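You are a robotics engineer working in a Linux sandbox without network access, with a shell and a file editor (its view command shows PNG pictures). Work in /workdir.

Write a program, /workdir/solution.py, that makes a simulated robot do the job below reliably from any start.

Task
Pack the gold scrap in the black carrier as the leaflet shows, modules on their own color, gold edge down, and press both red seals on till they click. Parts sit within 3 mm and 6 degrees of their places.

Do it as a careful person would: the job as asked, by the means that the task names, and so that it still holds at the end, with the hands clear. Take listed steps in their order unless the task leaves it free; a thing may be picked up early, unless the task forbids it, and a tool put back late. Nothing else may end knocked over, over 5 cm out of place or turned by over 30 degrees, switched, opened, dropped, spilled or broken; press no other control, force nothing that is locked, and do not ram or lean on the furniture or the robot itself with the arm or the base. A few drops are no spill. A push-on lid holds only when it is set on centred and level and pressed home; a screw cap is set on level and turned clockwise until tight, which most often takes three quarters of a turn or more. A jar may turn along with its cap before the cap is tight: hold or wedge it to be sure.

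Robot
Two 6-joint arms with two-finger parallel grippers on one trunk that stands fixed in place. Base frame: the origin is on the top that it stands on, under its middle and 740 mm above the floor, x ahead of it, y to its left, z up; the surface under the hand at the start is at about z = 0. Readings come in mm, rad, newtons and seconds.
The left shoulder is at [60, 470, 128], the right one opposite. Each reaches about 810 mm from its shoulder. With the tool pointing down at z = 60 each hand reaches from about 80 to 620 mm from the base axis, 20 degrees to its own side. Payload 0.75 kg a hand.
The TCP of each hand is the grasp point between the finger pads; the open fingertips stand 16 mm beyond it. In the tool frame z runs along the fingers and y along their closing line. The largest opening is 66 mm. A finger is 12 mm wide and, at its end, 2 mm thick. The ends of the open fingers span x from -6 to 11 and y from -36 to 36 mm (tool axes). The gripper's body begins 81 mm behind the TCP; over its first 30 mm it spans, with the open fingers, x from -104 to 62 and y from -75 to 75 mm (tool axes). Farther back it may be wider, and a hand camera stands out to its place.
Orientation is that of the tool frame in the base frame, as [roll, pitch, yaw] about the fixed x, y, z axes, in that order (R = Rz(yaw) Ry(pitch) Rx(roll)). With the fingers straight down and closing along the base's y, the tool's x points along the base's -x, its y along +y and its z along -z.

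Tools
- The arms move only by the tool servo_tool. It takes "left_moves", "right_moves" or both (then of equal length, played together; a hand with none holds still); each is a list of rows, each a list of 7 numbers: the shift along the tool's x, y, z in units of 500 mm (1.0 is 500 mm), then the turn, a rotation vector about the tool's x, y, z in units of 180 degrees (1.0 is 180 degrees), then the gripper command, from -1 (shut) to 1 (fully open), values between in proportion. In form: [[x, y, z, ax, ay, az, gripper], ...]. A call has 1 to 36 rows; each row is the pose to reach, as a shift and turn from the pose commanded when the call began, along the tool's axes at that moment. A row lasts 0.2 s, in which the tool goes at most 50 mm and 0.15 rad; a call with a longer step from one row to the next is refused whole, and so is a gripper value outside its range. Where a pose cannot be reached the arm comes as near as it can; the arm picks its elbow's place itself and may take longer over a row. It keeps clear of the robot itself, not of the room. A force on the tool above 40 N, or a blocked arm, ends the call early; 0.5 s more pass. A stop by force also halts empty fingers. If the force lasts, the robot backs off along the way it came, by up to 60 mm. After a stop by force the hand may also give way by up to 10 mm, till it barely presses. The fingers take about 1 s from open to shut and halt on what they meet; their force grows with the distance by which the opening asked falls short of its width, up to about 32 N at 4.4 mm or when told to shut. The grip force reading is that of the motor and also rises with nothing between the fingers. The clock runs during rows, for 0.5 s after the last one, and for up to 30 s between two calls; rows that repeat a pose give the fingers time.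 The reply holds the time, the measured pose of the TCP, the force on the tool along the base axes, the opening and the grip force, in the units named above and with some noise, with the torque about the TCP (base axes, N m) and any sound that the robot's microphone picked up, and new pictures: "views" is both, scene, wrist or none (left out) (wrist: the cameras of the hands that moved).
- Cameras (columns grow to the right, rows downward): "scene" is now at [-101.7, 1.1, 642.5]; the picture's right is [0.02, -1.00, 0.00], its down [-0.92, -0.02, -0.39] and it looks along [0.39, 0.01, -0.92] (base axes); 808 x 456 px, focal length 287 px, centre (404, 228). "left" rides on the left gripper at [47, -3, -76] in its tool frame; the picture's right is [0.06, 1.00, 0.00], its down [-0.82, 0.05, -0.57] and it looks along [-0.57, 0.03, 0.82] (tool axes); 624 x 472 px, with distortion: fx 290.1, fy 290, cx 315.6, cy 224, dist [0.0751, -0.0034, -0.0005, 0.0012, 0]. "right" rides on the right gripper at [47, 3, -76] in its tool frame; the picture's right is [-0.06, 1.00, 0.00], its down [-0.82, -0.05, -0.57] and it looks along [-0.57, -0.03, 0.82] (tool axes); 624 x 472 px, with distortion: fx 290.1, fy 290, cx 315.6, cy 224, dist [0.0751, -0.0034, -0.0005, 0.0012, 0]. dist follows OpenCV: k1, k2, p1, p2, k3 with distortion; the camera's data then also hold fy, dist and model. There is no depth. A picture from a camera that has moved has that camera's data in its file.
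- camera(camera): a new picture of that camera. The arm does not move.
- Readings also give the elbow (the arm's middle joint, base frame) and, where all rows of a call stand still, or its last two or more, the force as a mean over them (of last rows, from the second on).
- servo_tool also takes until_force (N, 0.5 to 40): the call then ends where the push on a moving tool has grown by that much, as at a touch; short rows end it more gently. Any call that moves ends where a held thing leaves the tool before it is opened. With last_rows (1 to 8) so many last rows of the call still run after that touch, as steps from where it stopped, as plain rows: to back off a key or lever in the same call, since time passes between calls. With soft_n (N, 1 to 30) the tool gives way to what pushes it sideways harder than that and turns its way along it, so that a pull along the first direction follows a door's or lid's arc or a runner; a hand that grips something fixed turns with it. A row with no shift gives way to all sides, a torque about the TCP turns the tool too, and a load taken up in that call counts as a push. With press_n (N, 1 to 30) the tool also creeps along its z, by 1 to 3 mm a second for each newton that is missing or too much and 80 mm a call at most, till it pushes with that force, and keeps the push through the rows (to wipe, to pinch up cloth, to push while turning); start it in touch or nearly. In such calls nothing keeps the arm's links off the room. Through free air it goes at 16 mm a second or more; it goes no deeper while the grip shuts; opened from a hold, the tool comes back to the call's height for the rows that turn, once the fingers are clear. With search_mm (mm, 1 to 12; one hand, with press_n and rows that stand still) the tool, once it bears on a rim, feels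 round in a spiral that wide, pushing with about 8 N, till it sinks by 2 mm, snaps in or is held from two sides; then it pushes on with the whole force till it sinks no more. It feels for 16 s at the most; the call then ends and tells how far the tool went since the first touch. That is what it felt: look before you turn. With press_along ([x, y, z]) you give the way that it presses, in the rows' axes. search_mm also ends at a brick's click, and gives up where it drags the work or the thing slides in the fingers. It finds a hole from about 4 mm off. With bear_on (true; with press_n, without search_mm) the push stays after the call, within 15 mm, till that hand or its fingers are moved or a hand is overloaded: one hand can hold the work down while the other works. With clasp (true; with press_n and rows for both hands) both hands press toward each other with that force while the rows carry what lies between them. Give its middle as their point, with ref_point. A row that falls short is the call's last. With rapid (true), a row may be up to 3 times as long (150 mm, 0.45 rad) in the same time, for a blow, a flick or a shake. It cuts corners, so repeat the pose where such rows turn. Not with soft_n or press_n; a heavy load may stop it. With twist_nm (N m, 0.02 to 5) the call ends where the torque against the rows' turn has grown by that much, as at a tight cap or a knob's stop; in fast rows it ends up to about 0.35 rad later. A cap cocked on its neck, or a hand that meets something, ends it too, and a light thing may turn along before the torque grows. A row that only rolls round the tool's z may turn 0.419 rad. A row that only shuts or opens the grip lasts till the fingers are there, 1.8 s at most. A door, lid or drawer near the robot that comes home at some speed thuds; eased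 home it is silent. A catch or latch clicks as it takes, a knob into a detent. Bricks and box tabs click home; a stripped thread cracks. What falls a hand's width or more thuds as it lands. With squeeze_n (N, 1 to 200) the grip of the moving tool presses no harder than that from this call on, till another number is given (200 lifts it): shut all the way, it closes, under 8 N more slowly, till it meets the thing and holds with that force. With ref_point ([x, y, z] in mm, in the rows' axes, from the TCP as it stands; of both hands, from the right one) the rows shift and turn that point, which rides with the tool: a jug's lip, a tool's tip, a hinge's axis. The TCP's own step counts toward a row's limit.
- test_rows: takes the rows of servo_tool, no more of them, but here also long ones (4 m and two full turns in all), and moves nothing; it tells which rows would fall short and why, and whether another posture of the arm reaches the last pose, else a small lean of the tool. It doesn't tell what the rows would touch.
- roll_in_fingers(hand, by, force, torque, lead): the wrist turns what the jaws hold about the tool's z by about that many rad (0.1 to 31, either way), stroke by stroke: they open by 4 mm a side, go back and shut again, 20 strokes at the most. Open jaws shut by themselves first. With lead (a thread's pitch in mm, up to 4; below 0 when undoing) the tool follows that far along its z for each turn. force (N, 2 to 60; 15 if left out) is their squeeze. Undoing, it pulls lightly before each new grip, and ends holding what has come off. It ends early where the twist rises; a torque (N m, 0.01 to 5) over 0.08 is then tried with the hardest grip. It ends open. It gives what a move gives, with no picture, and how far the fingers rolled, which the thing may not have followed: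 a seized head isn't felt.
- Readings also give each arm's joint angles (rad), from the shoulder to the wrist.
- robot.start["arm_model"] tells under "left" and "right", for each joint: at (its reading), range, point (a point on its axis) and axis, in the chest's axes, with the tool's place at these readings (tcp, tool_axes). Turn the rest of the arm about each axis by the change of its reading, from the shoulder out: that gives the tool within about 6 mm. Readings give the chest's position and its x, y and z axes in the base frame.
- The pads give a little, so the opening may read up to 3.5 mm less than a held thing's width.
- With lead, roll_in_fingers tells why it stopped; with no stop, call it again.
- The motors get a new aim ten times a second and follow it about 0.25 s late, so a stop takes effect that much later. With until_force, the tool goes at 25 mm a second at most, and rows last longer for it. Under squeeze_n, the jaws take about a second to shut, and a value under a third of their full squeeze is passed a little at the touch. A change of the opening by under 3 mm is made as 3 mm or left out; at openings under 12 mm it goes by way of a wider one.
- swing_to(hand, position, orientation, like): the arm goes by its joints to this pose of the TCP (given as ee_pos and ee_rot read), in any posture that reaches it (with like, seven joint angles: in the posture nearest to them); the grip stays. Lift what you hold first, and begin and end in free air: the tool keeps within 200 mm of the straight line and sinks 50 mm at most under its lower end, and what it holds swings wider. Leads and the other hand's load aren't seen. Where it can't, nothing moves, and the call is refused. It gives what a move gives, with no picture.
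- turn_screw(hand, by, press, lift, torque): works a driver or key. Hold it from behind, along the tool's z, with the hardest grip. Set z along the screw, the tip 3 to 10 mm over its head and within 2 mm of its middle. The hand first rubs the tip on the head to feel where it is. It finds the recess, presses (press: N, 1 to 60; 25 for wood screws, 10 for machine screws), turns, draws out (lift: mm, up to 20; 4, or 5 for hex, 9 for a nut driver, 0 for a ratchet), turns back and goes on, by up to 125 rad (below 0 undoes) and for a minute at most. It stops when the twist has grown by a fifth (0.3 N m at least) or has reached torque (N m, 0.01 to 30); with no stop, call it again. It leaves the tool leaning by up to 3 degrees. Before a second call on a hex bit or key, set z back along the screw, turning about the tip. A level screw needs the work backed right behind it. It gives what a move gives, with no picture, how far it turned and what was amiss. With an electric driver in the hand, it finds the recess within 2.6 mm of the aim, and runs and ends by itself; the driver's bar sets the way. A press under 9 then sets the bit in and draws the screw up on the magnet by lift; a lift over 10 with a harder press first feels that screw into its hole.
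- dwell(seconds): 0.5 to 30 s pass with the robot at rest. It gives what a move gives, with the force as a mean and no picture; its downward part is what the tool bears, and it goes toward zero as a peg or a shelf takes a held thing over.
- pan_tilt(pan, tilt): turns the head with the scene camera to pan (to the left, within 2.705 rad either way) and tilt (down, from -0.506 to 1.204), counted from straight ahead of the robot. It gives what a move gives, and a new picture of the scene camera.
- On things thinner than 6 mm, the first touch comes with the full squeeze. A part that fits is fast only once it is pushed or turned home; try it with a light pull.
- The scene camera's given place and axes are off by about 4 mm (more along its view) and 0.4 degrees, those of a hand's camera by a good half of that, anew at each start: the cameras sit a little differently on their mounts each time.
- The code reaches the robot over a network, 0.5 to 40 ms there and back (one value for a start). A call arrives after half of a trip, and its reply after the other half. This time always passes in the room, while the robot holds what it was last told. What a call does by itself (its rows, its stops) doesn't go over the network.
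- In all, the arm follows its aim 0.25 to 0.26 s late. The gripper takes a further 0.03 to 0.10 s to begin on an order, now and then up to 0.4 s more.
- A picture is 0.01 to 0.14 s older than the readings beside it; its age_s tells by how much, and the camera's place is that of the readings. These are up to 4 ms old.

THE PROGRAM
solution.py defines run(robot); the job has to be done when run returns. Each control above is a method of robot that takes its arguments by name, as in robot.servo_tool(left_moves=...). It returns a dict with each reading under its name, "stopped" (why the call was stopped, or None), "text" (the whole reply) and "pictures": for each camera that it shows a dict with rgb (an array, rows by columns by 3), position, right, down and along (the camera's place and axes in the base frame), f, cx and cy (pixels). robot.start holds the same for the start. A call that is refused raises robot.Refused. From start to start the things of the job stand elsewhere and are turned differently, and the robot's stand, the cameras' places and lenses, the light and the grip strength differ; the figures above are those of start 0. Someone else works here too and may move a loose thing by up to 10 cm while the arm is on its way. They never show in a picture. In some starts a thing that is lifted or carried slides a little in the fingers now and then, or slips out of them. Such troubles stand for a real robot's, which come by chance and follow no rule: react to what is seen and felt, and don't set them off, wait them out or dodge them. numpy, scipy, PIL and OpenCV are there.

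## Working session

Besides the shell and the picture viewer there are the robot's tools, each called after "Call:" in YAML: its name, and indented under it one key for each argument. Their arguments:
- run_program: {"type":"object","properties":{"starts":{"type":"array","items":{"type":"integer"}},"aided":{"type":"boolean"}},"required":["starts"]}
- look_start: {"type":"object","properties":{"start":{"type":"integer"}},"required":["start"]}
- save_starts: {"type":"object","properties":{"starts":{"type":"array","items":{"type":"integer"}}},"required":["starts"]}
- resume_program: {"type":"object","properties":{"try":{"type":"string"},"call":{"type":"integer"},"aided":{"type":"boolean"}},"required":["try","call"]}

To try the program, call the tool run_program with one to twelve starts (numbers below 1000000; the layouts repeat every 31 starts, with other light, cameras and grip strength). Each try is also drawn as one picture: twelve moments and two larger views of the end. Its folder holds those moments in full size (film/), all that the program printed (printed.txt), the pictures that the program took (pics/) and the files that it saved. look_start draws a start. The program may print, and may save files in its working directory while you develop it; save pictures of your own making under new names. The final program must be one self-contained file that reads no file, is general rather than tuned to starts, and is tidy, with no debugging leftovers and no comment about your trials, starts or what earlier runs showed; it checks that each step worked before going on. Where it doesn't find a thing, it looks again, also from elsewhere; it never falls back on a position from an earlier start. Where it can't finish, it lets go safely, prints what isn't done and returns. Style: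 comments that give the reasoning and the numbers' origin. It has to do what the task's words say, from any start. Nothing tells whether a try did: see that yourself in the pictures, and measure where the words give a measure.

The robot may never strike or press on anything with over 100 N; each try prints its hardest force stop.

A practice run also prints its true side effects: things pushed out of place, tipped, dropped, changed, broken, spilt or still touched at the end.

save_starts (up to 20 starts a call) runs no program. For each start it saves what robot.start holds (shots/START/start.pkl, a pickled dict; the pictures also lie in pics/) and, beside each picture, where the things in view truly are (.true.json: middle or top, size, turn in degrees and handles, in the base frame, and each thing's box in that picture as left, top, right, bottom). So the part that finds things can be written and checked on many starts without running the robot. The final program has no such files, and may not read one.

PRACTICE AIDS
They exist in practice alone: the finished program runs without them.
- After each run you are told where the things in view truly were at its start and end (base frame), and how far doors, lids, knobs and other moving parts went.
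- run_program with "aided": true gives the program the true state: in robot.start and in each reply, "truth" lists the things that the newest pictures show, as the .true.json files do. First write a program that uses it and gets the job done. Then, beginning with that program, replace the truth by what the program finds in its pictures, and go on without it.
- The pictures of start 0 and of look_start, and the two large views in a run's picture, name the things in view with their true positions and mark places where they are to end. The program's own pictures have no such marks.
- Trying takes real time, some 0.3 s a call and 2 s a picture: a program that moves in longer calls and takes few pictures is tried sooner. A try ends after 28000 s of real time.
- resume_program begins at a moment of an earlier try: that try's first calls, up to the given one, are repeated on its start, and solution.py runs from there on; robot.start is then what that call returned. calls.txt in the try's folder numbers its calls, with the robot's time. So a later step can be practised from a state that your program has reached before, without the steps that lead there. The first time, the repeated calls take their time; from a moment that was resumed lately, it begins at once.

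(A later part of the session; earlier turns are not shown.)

```bash
cd /workdir; cat src/s4_arms.py src/s6_plan.py
```

```text
# ----------------------------------------------------------------------------
# The arms
# ----------------------------------------------------------------------------
JOINT_ERROR = np.full(6, 0.025)     # readings are off by up to 6 degrees in all, anew at each start
PLAY = np.array([1.0, 1.0, 1.0, 0.004, 0.004, 0.004])       # flex and backlash, which vary with posture
MOUNT_ERROR = np.array([2, 2, 2, 0.003, 0.003, 0.003])
SAG = np.array([0, 0.012, 0.008, 0, 0, 0])                  # shoulder and elbow rest below their aim
# Friction lets each joint stop anywhere within some 4 to 10 mrad of its aim.  Swung out by
# more than twice that and brought back, it always comes from one side and stops repeatably.
SWING = np.array([0.018, 0, 0, 0.025, 0.025, 0.03])
SLACK = np.array([0.004, 0.016, 0.013, 0, 0, 0])            # how far an aim must go back to reverse a joint
ROW_SHIFT, ROW_TURN, ROWS = 40.0, 0.11, 18                  # well inside servo_tool's limits


class Trouble(Exception):
    """A step did not work; it may be tried again."""


@functools.lru_cache(16)
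def gripper_balls(width):
    """The gripper as balls (x, y, z, radius) in the tool frame; the radii include some leeway."""
    balls = [(x, y, -93, 24) for x in (-16, 16) for y in range(-60, 61, 20)]                 # rail
    balls += [(48, 0, -81, 21)]                                                              # camera
    balls += [(x, y, z, 24) for x, z in ((-60, -130), (-96, -121)) for y in (-17, 17)]       # bracket
    balls += [(0, 0, z, 50) for z in (-135, -170, -205)]                                     # wrist
    for height in (0, 3, 6, 10, 14, 19, 25, 32, 40, 50, 62, 76):   # the fingers taper to their tips
        half, thick, radius = min(5 + 0.4 * height, 29), min(2 + 0.435 * height, 26), 0.03 * height
        balls += [(TIP[0] + x, side * (width / 2 + y), TIP[2] - height, radius) for side in (-1, 1)
                  for x in np.linspace(-half, half, 4 if height < 12 else 6) for y in (0, thick)]
    return np.array(balls, float)


def gripper_shape(width):
    """The gripper as boxes, for what it hides from the other hand's camera."""
    s = Shape()
    s.box(0, 0, 34, 76, -108, -78)
    s.box(0, 0, 45, 45, -200, -108)
    for low, high in zip((0, 6, 13, 22, 35, 53), (6, 13, 22, 35, 53, 94)):
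        half, thick = min(5 + 0.4 * high, 29), min(2 + 0.435 * high, 26)
        for side in (-1, 1):
            s.box(TIP[0], side * (width + thick - 1) / 2, half, (thick + 1) / 2, TIP[2] - high, TIP[2] - low)
    return s


def moved_balls(T, balls):
    return np.c_[apply(T, balls[:, :3]), balls[:, 3]]


def arm_balls(shoulder, q):
    """Upper arm and forearm, which are about 70 mm thick."""
    upper = shift(*shoulder) @ turn(2, q[0]) @ turn(1, q[1])
    elbow = apply(upper, UPPER_ARM)
    wrist = apply(upper @ shift(*UPPER_ARM) @ turn(1, q[2]), [0, 0, FOREARM])
    return np.c_[np.vstack([np.linspace(shoulder, elbow, 6)[3:], np.linspace(elbow, wrist, 6)[1:]]), np.full(8, 52)]


def strain(q):
    """How awkward a posture is: infinite beyond the joints' ranges, high with the arm stretched."""
    room = np.minimum(q - JOINT_MIN, JOINT_MAX - q)
    if room.min() < 0:
        return np.inf
    return (np.maximum(0, 1 - room / [0.2, 0.2, 0.6, 0.2, 0.2, 0.2]) ** 2) @ [2, 2, 6, 2, 2, 2]


class Arm:
    """One arm.  Poses are true ones; joint angles and aim are in terms of the readings."""

    def __init__(self, start, call, kalman, side):
        self.call, self.kalman, self.side = call, kalman, side
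        self.shoulder = np.add(start["chest position"], start["arm_model"][side]["point"][1])
        self.offsets, self.play, self.mount_error = kalman.add(JOINT_ERROR), kalman.add(PLAY), kalman.add(MOUNT_ERROR)
        self.q = None
        self.read(start)
        self.aim = forward(self.shoulder, self.q)
        self.mount = inv(self.aim) @ camera_pose(start["pictures"][side])
        self.fingers = Thing(kalman, "fingers", EYE, FIXED, self)
        self.opening, self.lead, self.held, self.grasp = OPEN, -SAG, None, None
        self.parked = self.calibrated = False

    def read(self, reply):
        rot = Rotation.from_euler("xyz", reply[self.side + "_ee_rot"]).as_matrix()
        self.locate(pose(rot, reply[self.side + "_ee_pos"]))
        self.width, self.reply = reply[self.side + "_width"], reply
        self.shape = gripper_shape(self.width)

    def locate(self, reading):
        q = inverse(self.shoulder, reading)
        if self.q is not None:
            self.kalman.forget(self.play, PLAY, 0.99 * np.exp(-norm(q - self.q) / 0.5))
        self.q = q

    def world(self, x=None):
        x = self.kalman.x if x is None else x
        return nudged(forward(self.shoulder, self.q + x[self.offsets]), x[self.play])

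    def unknowns(self):
        return np.r_[self.offsets, self.play]

    def camera_mount(self, x=None):
        return self.mount @ nudged(EYE, (self.kalman.x if x is None else x)[self.mount_error])

    def joints(self, T):
        """What the joints read with the tool truly at T."""
        return inverse(self.shoulder, nudged(T, -self.kalman.x[self.play])) - self.kalman.x[self.offsets]

    def balls(self, q, gripper):
        true = q + self.kalman.x[self.offsets]
        return np.vstack([moved_balls(forward(self.shoulder, true), gripper), arm_balls(self.shoulder, true)])

    def work_space(self, T):
        """The room that the arm takes up as it works at T and above."""
        return np.vstack([self.balls(self.joints(raised(T, height)), gripper_balls(OPEN)) for height in (0, 45, 90)])

    def send(self, aims, **options):
        """One servo_tool call through these aims; returns what was amiss, if anything."""
        steps = [inv(self.aim) @ T for T in aims]
        rows = [[*(D[:3, 3] / 500), *(rotvec(D) / np.pi), 2 * self.opening / OPEN - 1] for D in steps]
        self.call("servo_tool", **{self.side + "_moves": np.array(rows).tolist()}, **options)
        self.aim, self.parked = aims[-1], False
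        if self.reply["stopped"] or "press_n" in options:       # the robot then holds the place where it stands
            self.aim = forward(self.shoulder, self.q)
        return self.reply["stopped"] or "".join(re.findall(".* leant on .*", self.reply["text"]))

    def follow(self, path, **options):
        """Move through these joint readings, in as many rows as it takes."""
        q, aims = inverse(self.shoulder, self.aim), []
        for goal in path:
            goal = np.clip(goal + self.lead, JOINT_MIN - 0.03, JOINT_MAX + 0.03)
            ends = [forward(self.shoulder, p) for p in np.linspace(q, goal, 5)]
            steps = np.array([gap(a, b) for a, b in zip(ends, ends[1:])])
            count = int(4 * max(norm(steps[:, :3]).max() / ROW_SHIFT, norm(steps[:, 3:]).max() / ROW_TURN)) + 1
            aims += [forward(self.shoulder, p) for p in np.linspace(q, goal, count + 1)[1:]]
            q = goal
        for i in range(0, len(aims), ROWS):
            stopped = self.send(aims[i:i + ROWS], **options)
            if stopped:
                raise Trouble(f"the {self.side} arm was stopped: {stopped}")

    def glide(self, start, goal, step=3.0):
        """The joint path along a straight line, in rows of step mm."""
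        d = gap(goal, start)
        count = int(np.ceil(max(norm(d[:3]), 100 * norm(d[3:])) / step - 1e-6))
        return [self.joints(nudged(start, d * (i + 1) / count)) for i in range(count)]

    def grip(self, opening):
        self.opening = min(opening, OPEN)
        self.send([self.aim])

    def approach(self, T, away, onward=()):
        """Back off from T, swing every joint to one side, come in slowly and go on along a joint path."""
        far, near = self.joints(shift(*(40 * away)) @ T), shift(*(12 * away)) @ T
        back = [self.joints(shift(*(18 * away)) @ T)] if norm(gap(self.world(), T)[:3]) < 15 else []
        self.follow(back + [far, far + SWING, far + SWING, far, self.joints(near), self.joints(near)]
                    + self.glide(near, T) + list(onward))

    def learn(self, T, gain):
        """Where the joints stop short of T this time, they will the next: lead them by as much."""
        self.lead = self.lead + gain * np.clip(self.joints(T) - self.q, -0.02, 0.02)

    def back_off(self, away, distance):
        """Leave in a straight line the way it came, taking up the joints' slack at once."""
        path = self.glide(self.world(), shift(*(distance * away)) @ self.world(), 10)
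        slack = SLACK * np.clip((path[1] - self.q) / 0.01, -1, 1)
        self.follow([q + slack for q in path])

    def press_down(self, force):
        """Press straight down for 2.4 s: the soft arm needs two to build up the force."""
        self.send([self.aim] * 12, press_n=force, press_along=(self.world()[:3, :3].T @ -UP).tolist())

    def joint_readings(self, q):
        """All seven joints as the robot counts them: the third is fixed, the left arm is mirrored."""
        sign = -1 if self.side == "left" else 1
        return [sign * q[0], q[1], 0.0, q[2], sign * q[3], q[4], sign * q[5]]

    def park_pose(self):
        """Above the arm's own base, where it hides nothing on the table from the scene camera."""
        side = np.sign(self.shoulder[1])
        return shift(self.shoulder[0], self.shoulder[1], 260) @ turn(2, 0.3 * side) @ shift(190) @ DOWN

    def swing(self, T):
        angles = Rotation.from_matrix(T[:3, :3]).as_euler("xyz")
        self.call("swing_to", hand=self.side, position=T[:3, 3].tolist(), orientation=angles.tolist(),
                  like=np.array(self.joint_readings(inverse(self.shoulder, T))).tolist())
        self.aim = forward(self.shoulder, self.q) if self.reply["stopped"] else T


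class Obstacles:
    """The table, the things' boxes and the robot's own parts."""

    def __init__(self, placed_boxes, balls=np.zeros((0, 4))):
        self.balls = balls
        self.rot = np.concatenate([np.tile(T[:3, :3], (len(boxes), 1, 1)) for T, boxes in placed_boxes])
        self.middle = np.vstack([apply(T, boxes[:, :3]) for T, boxes in placed_boxes])
        self.half = np.vstack([boxes[:, 3:] for _, boxes in placed_boxes])

    def clearance(self, balls, enough=20.0):
        points, radii = balls[:, :3], balls[:, 3]
        least = min(enough, (points[:, 2] - radii).min())
        reach = np.einsum("nij,nj->ni", abs(self.rot), self.half) + enough
        near = (abs(points[:, None] - self.middle) < reach + radii[:, None, None]).all(2)
        i, n = near.nonzero()
        if len(i):
            out = abs(np.einsum("kij,ki->kj", self.rot[n], points[i] - self.middle[n])) - self.half[n]
            least = min(least, (norm(np.maximum(out, 0)) + np.minimum(out.max(1), 0) - radii[i]).min())
        if len(self.balls):
            least = min(least, ball_clearance(balls, self.balls))
        return least


def ball_clearance(a, b):
    return (cdist(a[:, :3], b[:, :3]) - a[:, 3:] - b[:, 3]).min()


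# ----------------------------------------------------------------------------
# Choosing arms and grasps
# ----------------------------------------------------------------------------
HOVER = 60.0                        # this far above a grasp or a seat, a load clears the carrier's posts
LEANS = np.arange(-40, 41, 10) * DEG


class Grasp:
    """A pinch: the tool's pose in the thing's frame, and the opening before and after."""

    def __init__(self, tips, facing, lean, width, opening, cost=0.0, places=True):
        # Leaning lowers one corner of the 10 mm wide tips, so they are raised by as much.
        self.T = shift(*tips) @ facing @ shift(z=-5 * abs(np.sin(lean))) @ turn(1, lean) @ shift(*-TIP)
        self.width, self.opening, self.cost = width, opening, cost + (lean / (25 * DEG)) ** 2
        self.places = places        # whether the thing can be seated from this grasp
        self.on_rim = width < 5     # a module then shows its own hand's camera too little to be tracked


def side_grasps(places_x, depths, height):
    """For a long thing that has fallen on its side: across its height, to be passed to the other hand."""
    return [Grasp((x, side * depth, height / 2), turn(0, side * np.pi / 2) @ turn(2, half) @ DOWN, lean,
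                  height, height + 12, depths[0] - depth, places=False)
            for x, depth, side, half, lean in itertools.product(places_x, depths, (-1, 1), (0, np.pi), LEANS[::2])]


def grasps(kind):
    quarters = [turn(2, k * np.pi / 2) @ DOWN for k in range(4)]
    if kind in MODULES:
        # On the bare strip under the top edge, and off the middle: there the fingers miss the
        # posts, and the camera can see the near end.  Neighbours stand 20 mm apart.
        return [Grasp((x, 0, MODULE_HEIGHT - 11), facing, lean, 3.0, 16, (abs(x) - 32) / 30, x * facing[0, 0] > 0)
                for x, facing, lean in itertools.product((-54, -44, -32, 32, 44, 54), quarters[::2], LEANS)
                ] + side_grasps((-30, 0, 30), (3, 1, -1), MODULE_HEIGHT)
    if kind in CHIP_HALF:           # as deep as whatever the chip lies on allows
        width = 2 * CHIP_HALF[kind]
        return [Grasp((0, 0, z), facing, lean, width, width + 11, 1.5 * (z - 1.2))
                for z, facing, lean in itertools.product((1.2, 3.5), quarters, LEANS)]
    if kind == "seal":              # with the steepest leans, one on its side can be stood up
        return [Grasp((0, 0, 7.5), turn(2, k * np.pi / 8) @ DOWN, lean, 2 * SEAL_RADIUS, 32)
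                for k in range(16) for lean in np.arange(-50, 51, 10) * DEG]
    if kind == "bar":
        return ([Grasp((0, 0, 4), facing, lean, 15.8, 34) for facing in quarters[::2] for lean in LEANS]
                + side_grasps((-50, 50), (4,), BAR_HEIGHT))
    return [Grasp((0, 0, LID_TOP + 3), facing, lean, 18, 34) for facing in quarters[::2] for lean in LEANS]


def turned_copies(kind, T):
    """All the poses in which a thing looks the same as in T."""
    count = min(16, 360 // SHAPES[kind].period)
    return [T @ turn(2, 2 * np.pi * k / count) for k in range(count)]


def reach_cost(arm, T):
    return max(strain(arm.joints(T)), strain(arm.joints(raised(T, HOVER))))


def cheapest(options, extra):
    """The best of (cost, ...) options once a slow extra cost is added; None if all are infinite."""
    best = (np.inf, None)
    for option in sorted(options, key=lambda option: option[0]):
        if option[0] >= best[0]:
            break
        cost = option[0] + extra(*option[1:])
        if cost < best[0]:
            best = (cost, *option[1:])
    return best if best[0] < np.inf else None


class Planner:
    """Ways to bring one thing from where it is to one of its goals."""

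    def __init__(self, cell, thing):
        self.cell, self.thing, self.grasps = cell, thing, grasps(thing.kind)
        self.obstacles = cell.obstacles(without=[thing])
        self.holds = [(0, arm, arm.grasp) for arm in cell.arms if arm.held is thing] or self.stances(thing.world())

    def crowding(self, arm, T, grasp):
        """What it costs that the hand comes close to other things as it holds the thing in pose T."""
        clearance = self.obstacles.clearance(arm.balls(arm.joints(T @ grasp.T), gripper_balls(grasp.opening)))
        return np.inf if clearance < 0.3 else 3 * max(0, 1 - clearance / 6) ** 2

    def stances(self, T):
        """(cost, arm, grasp) for each way to get at the thing in pose T, from no more than 60 degrees aside."""
        options = [(reach_cost(arm, T @ g.T) + g.cost + 0.3 * arm.parked, arm, g)
                   for g in self.grasps if (T @ g.T)[2, 2] < -0.5 for arm in self.cell.arms]
        options = [(cost + self.crowding(arm, T, g), arm, g) for cost, arm, g in options if cost < np.inf]
        return [option for option in options if option[0] < np.inf]

    def direct(self, holds, goals):
        """(cost, arm, grasp, goal): the arm that picks the thing up also sets it down."""
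        options = [(cost + reach_cost(arm, goal @ g.T), arm, g, goal) for cost, arm, g in holds if g.places for goal in goals]
        return cheapest(options, lambda arm, g, goal: self.crowding(arm, goal, g))

    def free_spots(self):
        """Places on the table with room round the thing, those easiest for both arms first."""
        outline = self.thing.shape.surface(10)
        outline = np.c_[outline[:, :2], np.full(len(outline), 30), np.full(len(outline), 28)]
        low = outline - (0, 0, 27, 28)
        spots = [shift(x, y) @ turn(2, a) for x in range(100, 460, 20) for y in range(-200, 201, 20)
                 for a in (0, np.pi / 2)]
        spots = [T for T in spots if self.obstacles.clearance(moved_balls(T, outline)) > 0
                 and self.obstacles.clearance(moved_balls(T, low * (1.5, 1.5, 1, 1))) > 2]
        return sorted(spots, key=lambda T: max(norm(T[:3, 3] - arm.shoulder) for arm in self.cell.arms))[::3]

    def relay(self, goals):
        """(cost, arm, grasp, spot): set it down on a free spot from which either arm can go on."""
        options = []
        for spot in self.free_spots()[:30]:
            first = self.direct(self.holds, turned_copies(self.thing.kind, spot))
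            second = first and self.direct(self.stances(spot), goals)
            if second:
                options.append((first[0] + second[0], *first[1:]))
            if len(options) == 6:
                break
        return min(options, key=lambda option: option[0], default=None)

    def handover(self, goals):
        """(cost, giver, grasp, meeting pose, taker's grasp): pass the thing from hand to hand."""
        takes = [take for goal in goals for take in self.stances(goal) if take[2].places]
        # A taker that does not reach the goal can at least pass it back the right way up.
        takes += [(15 + g.cost, arm, g) for arm in self.cell.arms for g in self.grasps if g.places]
        options = [(a + b, giver, give, take) for a, giver, give in self.holds for b, taker, take in takes
                   if taker is not giver and (b < 15 or not give.places)]

        def extra(giver, give, take):
            apart = ball_clearance(moved_balls(give.T, gripper_balls(give.opening)),
                                   moved_balls(take.T, gripper_balls(take.opening)))
            return np.inf if apart < 14 else (self.meeting(giver, give, take) or [np.inf])[0]
        best = cheapest(options, extra)
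        return best and (*best[:3], self.meeting(*best[1:])[1], best[3])

    @functools.lru_cache(None)
    def meeting(self, giver, give, take):
        """(cost, pose of the thing) at which both hands can hold it at ease, low over the table."""
        taker, options = self.cell.other(giver), []
        up = -unit(give.T[:3, 2] + take.T[:3, 2])
        level = pose(Rotation.align_vectors([[0, 0, 1]], [up])[0].as_matrix())
        for x, y, heading in itertools.product((190, 250, 310), (-60, 0, 60), np.arange(0, 360, 20) * DEG):
            T = shift(x, y, 85) @ turn(2, heading) @ level
            options.append((strain(giver.joints(raised(T @ give.T, 30))) + strain(taker.joints(raised(T @ take.T, 50))), T))

        def extra(T):
            a, b = (arm.balls(arm.joints(T @ g.T), gripper_balls(g.opening)) for arm, g in ((giver, give), (taker, take)))
            return 0 if min(ball_clearance(a, b), self.obstacles.clearance(np.vstack([a, b]))) >= 14 else np.inf
        return cheapest(options, extra)
```

```bash
cd /workdir; cat src/s5_cell.py
```

```text
# ----------------------------------------------------------------------------
# The work cell: what is where, and how to move among it
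# ----------------------------------------------------------------------------
HEAD_ERROR = np.array([4, 4, 6, 0.008, 0.008, 0.008])       # 4 mm and 0.4 degrees, as specified
HEAD_TILT = 1.15                                            # shows the table from the trunk to its far edge
STANDING = np.array([2, 2, 0.2, 0.008, 0.008, 0.02])         # a module can lean in its slot
TABLE_MIDDLE = np.array([320.0, 0, 0])


def lies(kind, fallen):
    """The ways a thing may wait to be picked up: (pose, doubt), the usual one first."""
    def rolled(height, angle, copies, doubt=PROPPED):
        return [(turn(2, 2 * np.pi * k / copies) @ shift(z=height) @ turn(0, angle * DEG), doubt) for k in range(copies)]

    if kind in CHIP_HALF:   # level on its foam block or on something else, or tipped off the block's edge
        return [(shift(z=PEDESTAL_TOP), LEVEL)] + rolled(13, 35, 4)
    if kind in MODULES:     # in a slot, flat on the table or on others, or leaning on them
        return (rolled(RACK_FLOOR, 0, 1) + rolled(2, 90, 2) + rolled(30, 90, 2)
                + rolled(RACK_FLOOR, 35, 2) + rolled(RACK_FLOOR, 65, 2))
    others = {"lid": rolled(15, 0, 1), "bar": rolled(25, 0, 1) + rolled(8, 90, 1),
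              "seal": rolled(12, 0, 1, LEVEL) + rolled(SEAL_RADIUS, 90, 12, PROPPED * (1, 1, 1, 0.1, 0.1, 1))}
    return [(EYE, RESTING)] + (others.get(kind, []) if fallen else [])


class Cell:
    def __init__(self, robot):
        self.robot, self.kalman = robot, Filter()
        self.arms = [Arm(robot.start, self.call, self.kalman, side) for side in ("left", "right")]
        self.head_error = self.kalman.add(HEAD_ERROR)
        self.things, self.carrier, self.clicked = [], None, False
        stand = Shape()
        for half, top in ((54, 45), (40, 110), (32, 700)):      # the trunk: foot, joint and post
            stand.box(0, 0, half, half, 0, top)
        for arm in self.arms:
            stand.box(*arm.shoulder[:2], 100, 100, 0, 25)
            stand.box(*arm.shoulder[:2], 60, 60, 0, 170)
        self.fixtures = [(EYE, stand.boxes)]

    def call(self, control, **arguments):
        """Use one of the robot's controls.  Both arms are read each time: an idle one creeps by millimetres."""
        try:
            reply = getattr(self.robot, control)(**arguments)
        except self.robot.Refused as refusal:
            raise Trouble(f"the robot refuses: {refusal}") from refusal
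        for arm in self.arms:
            arm.read(reply)
        for sound in re.findall("snap|click|pop", " ".join(re.findall("heard.*", reply["text"]))):
            self.clicked = sound != "pop"       # a seal pops as it is pulled off
        return reply

    def other(self, arm):
        return self.arms[arm is self.arms[0]]

    def all(self, kind):
        return [t for t in self.things if t.kind == kind]

    def obstacles(self, without=(), beside=None):
        """Everything that is not in a hand; beside an arm, the other arm and its load as well."""
        placed = [(t.world(), t.shape.boxes) for t in self.things
                  if t not in without and (beside is None or t is not beside.held) and (t is self.carrier or not t.lost)]
        if beside is None:
            return Obstacles(self.fixtures + placed)
        other = self.other(beside)
        return Obstacles(self.fixtures + placed, other.balls(other.q, gripper_balls(other.width)))

    # -- moving ---------------------------------------------------------------
    def make_room(self, arm, T):
        """Send the other arm away if it is idle and stands near where this one is to work."""
        other = self.other(arm)
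        if not other.held and ball_clearance(arm.work_space(T), other.balls(other.q, gripper_balls(OPEN))) < 15:
            self.park(other)

    def way(self, arm, T):
        """The plainest way to T that keeps clear of everything: (mm to spare, joint path)."""
        gripper = gripper_balls(max(arm.width, arm.opening))
        if arm.held:
            load = apply(arm.held.local(), arm.held.shape.surface(arm.held.shape.extent / 14 + 3))
            gripper = np.vstack([gripper, np.c_[load, np.zeros(len(load))]])
        obstacles, start, goal = self.obstacles(beside=arm), arm.world(), arm.joints(T)

        def clearance(q):
            return obstacles.clearance(arm.balls(q, gripper))

        # Things may have been moved since they were seen, so a long way is at least as high as any of them.
        levels = (0 if norm(gap(T, start)[:3]) < 80 else 125, 170, 240)
        fold, stretch = np.array([0, -0.3, 0.2, 0, 0.1, 0]), np.array([0, 0.4, -0.7, 0, 0.3, 0])
        random, best = np.random.default_rng(0), (-np.inf, None)
        detours = list(itertools.product(levels, [0.5], (0 * fold, fold, stretch, 2 * fold, 2 * stretch)))
        detours += [(random.choice(levels), random.uniform(0, 1, 6), size * random.normal(size=6))
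                    for size in np.linspace(0.1, 0.6, 250)]     # each joint moves early or late, and swerves
        for level, share, swerve in detours:
            a, b = (np.clip(arm.joints(raised(P, max(0, level - P[2, 3]))), JOINT_MIN, JOINT_MAX) for P in (start, T))
            path = [arm.q, a, np.clip(a + share * (b - a) + swerve, JOINT_MIN, JOINT_MAX), b, goal]
            if forward(arm.shoulder, path[2])[2, 3] < level - 40:
                continue
            steps = np.vstack([np.linspace(p, q, int(abs(q - p).max() / 0.03) + 2) for p, q in zip(path, path[1:])])
            # Near either end the way need only be as free as that end is.
            ends = [(q, clearance(q)) for q in (arm.q, goal)] + [(q, max(3, clearance(q))) for q in (a, b)]
            need = np.minimum(18, np.min([free - 2 + 80 * norm(steps - q) for q, free in ends], 0))
            spare = np.inf
            for i in random.permutation(len(steps)):
                spare = min(spare, clearance(steps[i]) - need[i])
                if spare <= best[0]:
                    break
            if spare > best[0]:
                best = (spare, [q for p, q in zip(path, path[1:]) if norm(q - p) > 1e-3])
            if spare >= 0:
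                break
        return best

    def travel(self, arm, T, yielding=False):
        other = self.other(arm)
        spare, path = self.way(arm, T)
        if spare < 0 and not (yielding or other.parked or other.held and other.world()[2, 3] < 150):
            with contextlib.suppress(Trouble):
                self.park(other, yielding=True)
            spare, path = self.way(arm, T)
        if spare < -12:
            raise Trouble(f"the {arm.side} arm has no free way")
        arm.follow(path + path[-1:] * 2)        # the last two rows let the arm come to rest

    def park(self, arm, yielding=False):
        if not arm.parked:
            self.travel(arm, arm.park_pose(), yielding)
            arm.swing(arm.park_pose())      # an absolute pose, so the aim is known exactly again
            arm.parked = True

    # -- looking --------------------------------------------------------------
    def look(self, arm):
        picture = self.robot.camera(camera=arm.side)["pictures"][arm.side]
        arm.locate(camera_pose(picture) @ inv(arm.mount))
        view = View(picture, lambda x=None: arm.world(x) @ arm.camera_mount(x),
                    np.r_[arm.unknowns(), arm.mount_error], [self.other(arm)])
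        if not arm.calibrated and arm.width > OPEN - 1:
            fit = Fit(self.kalman, view, arm.fingers, [])
            if fit.share > 0.6:
                self.kalman.accept(fit)
        view.mask_fingers(arm.camera_mount(), max(arm.width, 0))
        return view

    def overview(self, pan=0.0):
        """A picture from the head, with the hands out of the way."""
        for arm in self.arms:
            self.park(arm)
        picture = self.call("pan_tilt", pan=pan, tilt=HEAD_TILT)["pictures"]["scene"]
        given = camera_pose(picture)
        return View(picture, lambda x=None: given @ nudged(EYE, (self.kalman.x if x is None else x)[self.head_error]),
                    self.head_error)

    def viewpoint(self, point, distances, arms, cost, busy=None):
        """The cheapest (arm, pose) with the point in sight above the fingers; None if there is none."""
        options, gripper = [], gripper_balls(OPEN)
        obstacles, screens = self.obstacles(), self.obstacles(without=[arm.held for arm in self.arms])
        for arm, distance in itertools.product(arms, distances):
            sight = shift(0.3 * distance - 47, 0, 76 - 0.95 * distance)     # 17 degrees off the tool's axis
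            for heading, lean in itertools.product(np.arange(0, 360, 20) * DEG, np.array([0, 15, 30, 45]) * DEG):
                T = shift(*point) @ turn(2, heading) @ DOWN @ turn(1, -lean) @ sight
                q = arm.joints(T)
                options.append((strain(q) + 0.3 * norm(q - arm.q) + arm.parked + cost(T @ arm.mount), arm, T))
        for _, arm, T in sorted((o for o in options if o[0] < np.inf), key=lambda option: option[0]):
            balls, ray = arm.balls(arm.joints(T), gripper), np.linspace(apply(T, arm.mount[:3, 3]), point, 30)[:-8]
            if (obstacles.clearance(balls) >= 15 and screens.clearance(np.c_[ray, np.zeros(22)]) > 0
                    and (busy is None or ball_clearance(balls, busy) >= 20)):
                return arm, T
        return None

    def look_at(self, point, distance, arms=None, unlike=()):
        """A picture of the point from above, and not from near these earlier camera poses."""
        def cost(camera):
            alike = any(norm(rotvec(inv(P) @ camera)) < 0.7
                        or norm(unit(P[:3, 3] - point) - unit(camera[:3, 3] - point)) < 0.35 for P in unlike)
            return np.inf if alike else 2 * np.arccos(unit(camera[:3, 3] - point)[2])

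        found = self.viewpoint(point, [distance], arms or [arm for arm in self.arms if not arm.held], cost)
        if not found:
            raise Trouble("no hand camera can get a view of the place")
        arm, T = found
        if not self.other(arm).held:
            self.park(self.other(arm))
        arm.opening = OPEN
        self.travel(arm, T)
        return self.look(arm)

    def track(self, view, thing, doubt=PUSHED, enough=0.5, guess=None):
        """Refine a thing that may have moved by doubt: whether it was seen, or None if it is out of sight."""
        fit = Fit(self.kalman, view, thing, self.things)
        seen = fit.share > min(enough, 0.45)    # shadows swallow edges, and chance does not put them where expected
        if fit.share < 0.9 and doubt is not None:
            loosened, moved = self.refit(view, thing, doubt, guess)
            if moved.evidence > fit.evidence + 0.15 * abs(fit.evidence) + 0.4 and moved.share > enough:
                self.kalman.P, fit, seen = loosened.P, moved, True
        if seen:
            self.kalman.accept(fit)
        return None if fit.expected < 12 else seen

    def refit(self, view, thing, doubt, guess):
        """The filter and the fit on the assumption that the thing has moved by about doubt."""
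        loosened, aliases = Filter(self.kalman), []
        loosened.loosen(thing.block, doubt)
        if thing.kind in MODULES:
            facing = abs(unit(view.world()[:3, 3] - thing.centre()) @ thing.world()[:3, 1]) > 0.5
            if facing or not isinstance(thing.parent, Arm):     # edge on, the fingers hide a held one's end
                loosened.loosen(thing.block, np.r_[12 * thing.local()[:3, 0], 0, 0, 0][None])
            if facing:      # the row of packages also fits when it is shifted by one or two
                aliases = [shift(k * PITCH) for k in (-2, -1, 1, 2)]
        fits = [Fit(loosened, view, thing, self.things, guess)]
        T = view.world() @ fits[0].relative(fits[0].x)
        fits += [Fit(loosened, view, thing, self.things, T @ alias) for alias in aliases]
        return loosened, max(fits, key=lambda fit: fit.evidence - fit.surprise / 10)

    def candidates(self, view, thing, middle, radius, others):
        """Rough poses at which the thing may be in the picture: (handicap, pose, doubt)."""
        shape, ways, eye = thing.shape, lies(thing.kind, thing.lost), view.world()[:3, 3]
        if thing.taken_from is not None:        # what slips as it is lifted mostly falls back
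            yield 0, align(view, shape, thing.taken_from, 10, 6)[1], ways[0][1]
        if thing in self.things and thing.kind in ("carrier", "lid"):      # moved by 10 cm at most
            yield 0, align(view, shape, flattened(thing.world()), 125, 45)[1], RESTING
        # A module's colour shows anywhere along it, the other things' round their middle.
        reach, tried = shape.extent if thing.kind in MODULES else max(8, 0.55 * shape.blob), []
        for seed in seeds(view, shape, apply(ways[0][0], shape.anchor)[2], middle, radius, others):
            if len(tried) == 8 or any(norm(seed - earlier) < 0.7 * reach for earlier in tried):
                continue
            tried.append(seed)
            for rank, (lie, doubt) in enumerate(ways):      # the unusual ways have more freedom to fit
                anchor = apply(lie, shape.anchor)
                on_ray = eye + (seed - eye) * (anchor[2] - eye[2]) / (seed[2] - eye[2])
                T = align(view, shape, shift(*(on_ray - anchor)) @ lie, reach, shape.period / 2)[1]
                if thing.lost and doubt is not RESTING:     # it may lie on top of anything
                    doubt = np.vstack([np.diag(doubt / (2, 2, 2, 1, 1, 2)), np.r_[15 * unit(seed - eye), 0, 0, 0]])
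                yield 0.08 * (rank > 0), T, doubt

    def detect(self, view, thing, middle, radius, enough=0.55):
        """Seek a thing of this kind that is not yet accounted for, and place the thing there."""
        others = [t for t in self.things if thing not in (t, t.parent) and not t.lost]
        twins = [t for t in others if t.shape.colour == thing.shape.colour]
        taken = Obstacles(self.fixtures + [(t.world(), t.shape.boxes) for t in others])
        best, before, eye = (enough, None), (thing.base, thing.parent), view.world()[:3, 3]
        for handicap, T, doubt in self.candidates(view.without(twins), thing, middle, radius, others):
            trial = Filter(self.kalman)
            trial.forget(thing.block, doubt)
            thing.base, thing.parent = T, None
            fit = Fit(trial, view, thing, self.things)
            centre, X = thing.centre(fit.x), fit.relative(fit.x)
            twin = any(norm(np.cross(t.centre() - eye, unit(centre - eye))) < t.shape.boxes[0, 3:5].min() + 6 for t in twins)
            load = [(X @ t.local(), t.shape.boxes) for t in self.things if t.parent is thing]
            whole = len(view.outline(thing.shape, X, load, masked=False)[0])
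            merit = min(fit.share, fit.hits / (0.6 * whole + 3)) - handicap     # most of it must show
            if (merit > best[0] and norm(fit.x[thing.block][3:5]) < 20 * DEG and not twin
                    and centre[2] > -6 and taken.clearance(np.array([[*centre[:2], max(centre[2], 1), 0]])) > 0.5):
                best = (merit, T, doubt)
            if best[0] > 0.85:
                break
        thing.base, thing.parent = before
        if best[1] is None:
            return False
        thing.put(*best[1:])
        self.kalman.accept(Fit(self.kalman, view, thing, self.things))
        return True

    def confirm(self, thing, view):
        """One picture may deceive and leaves the height in doubt; one from another side settles both."""
        ray = unit(thing.centre() - view.world()[:3, 3])
        self.kalman.loosen(thing.block, np.r_[(15 if thing.lost else 5) * ray, 0, 0, 0][None])
        second = self.look_at(thing.centre(), 190 + thing.shape.extent / 2, unlike=[view.world()])
        return self.track(second, thing, PUSHED, 0.55) and apply(thing.world(), thing.shape.surface())[:, 2].min() > -5

    def seen_from_head(self, thing, near):
        return any(self.detect(self.overview(pan), thing, TABLE_MIDDLE, TABLE_Y)
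                   for pan in (0, 0.35 * np.sign(near[1] + 1e-6)))

    def seen_from_hands(self, thing, near):
        """Look close to a place, then where the head suspects the thing, then outward over the whole table."""
        def spots():
            yield from (near, near)
            if self.seen_from_head(thing, near):
                yield thing.centre() * (1, 1, 0)
            grid = [np.array([x, y, 0.0]) for x in (120, 320, 520) for y in range(-500, 501, 200)]
            yield from sorted(grid, key=lambda spot: norm(spot - near))

        tried = []
        for spot in spots():
            with contextlib.suppress(Trouble):      # some spots are out of both cameras' reach
                view = self.look_at(spot, 240 + thing.shape.extent / 2, unlike=tried if spot is near else ())
                tried.append(view.world())
                if self.detect(view, thing, spot, 220) and self.confirm(thing, view):
                    return True
        return False

    def find(self, thing, near):
        """Find a thing anew.  The head sees the large things well enough; the small ones need a hand's camera."""
        if not (thing.shape.extent > 100 and self.seen_from_head(thing, near) or self.seen_from_hands(thing, near * (1, 1, 0))):
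            raise Trouble(f"the {thing.kind} is nowhere to be seen")
        thing.lost = False
        if thing not in self.things:
            self.things.append(thing)

    # -- the first survey -----------------------------------------------------
    def survey_table(self):
        view, missing = self.overview(), []
        for kind, count in {"carrier": 1, "leaflet": 1, "rack": 1, "lid": 1, "bar": 1, "seal": 2, "large chip": 2}.items():
            for _ in range(count - len(self.all(kind))):
                thing = Thing(self.kalman, kind, EYE)
                found = self.detect(view, thing, TABLE_MIDDLE, TABLE_Y, 0.45)
                (self.things if found else missing).append(thing)
        for thing in missing:
            if thing.kind != "leaflet":
                self.find(thing, TABLE_MIDDLE)
            elif self.seen_from_head(thing, TABLE_MIDDLE):      # it matters only as an obstacle
                self.things.append(thing)
        self.carrier = self.all("carrier")[0]

    def calibrate(self, arm):
        """Two views of the carrier tell most of what this arm's readings are off by."""
        seen = []
        for radius in (60, 20, 20, 20):
            view = self.look_at(self.carrier.world()[:3, 3], 300, [arm], seen)
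            guess = align(view, self.carrier.shape, self.carrier.world(), radius, 10)[1]
            if self.track(view, self.carrier, PUSHED, 0.7, guess):
                seen.append(view.world())
            else:
                self.find(self.carrier, self.carrier.world()[:3, 3])
            if len(seen) == 2:
                arm.calibrated = True
                return
        raise Trouble(f"the {arm.side} camera does not see the carrier")

    def survey_rack(self):
        rack, seen = self.all("rack")[0], []
        for _ in range(3):
            view = self.look_at(rack.world()[:3, 3], 220, unlike=seen)
            seen.append(view.world())
            self.track(view, rack, PUSHED, 0.3)
            for y in RACK_Y:
                T = rack.world() @ shift(0, y, RACK_FLOOR)
                if all(norm(t.world()[:3, 3] - T[:3, 3]) > 12 for t in self.things if t.kind in MODULES):
                    score, T, kind = max(((*align(view, SHAPES[kind], T, 8, 3), kind) for kind in MODULES),
                                         key=lambda option: option[0])
                    T = T @ shift(-(inv(rack.world()) @ T)[0, 3])       # it stands in the rack's middle
                    module = Thing(self.kalman, kind, T, STANDING)
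                    if score > 0.25 and self.track(view, module, STANDING, 0.25):
                        self.things.append(module)
            if all(len(self.all(kind)) == 3 for kind in MODULES):
                break
        for kind in MODULES:    # one that is not in the rack is looked for when its turn comes
            for _ in range(3 - len(self.all(kind))):
                self.things.append(Thing(self.kalman, kind, rack.world()))
                self.things[-1].lost = True
        self.things.remove(rack)
        self.fixtures.append((rack.world(), rack.shape.boxes))

    def survey_chips(self):
        """The head sees the small chips poorly, but they wait among the large ones."""
        near = np.mean([t.world()[:3, 3] for t in self.all("large chip")], 0)
        while len(self.all("small chip")) < 2:
            self.find(Thing(self.kalman, "small chip", EYE), near)
        for chip in self.all("large chip"):
            self.track(self.look_at(chip.centre(), 200), chip)
        for kind in CHIP_HALF:      # the foam blocks stay when the chips have left
            self.fixtures += [(shift(*t.world()[:2, 3]), np.array([[0, 0, 2, 40, 45, 2], [0, 0, 8, 11, 11, 7.5]]))
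                              for t in self.all(kind)]
```

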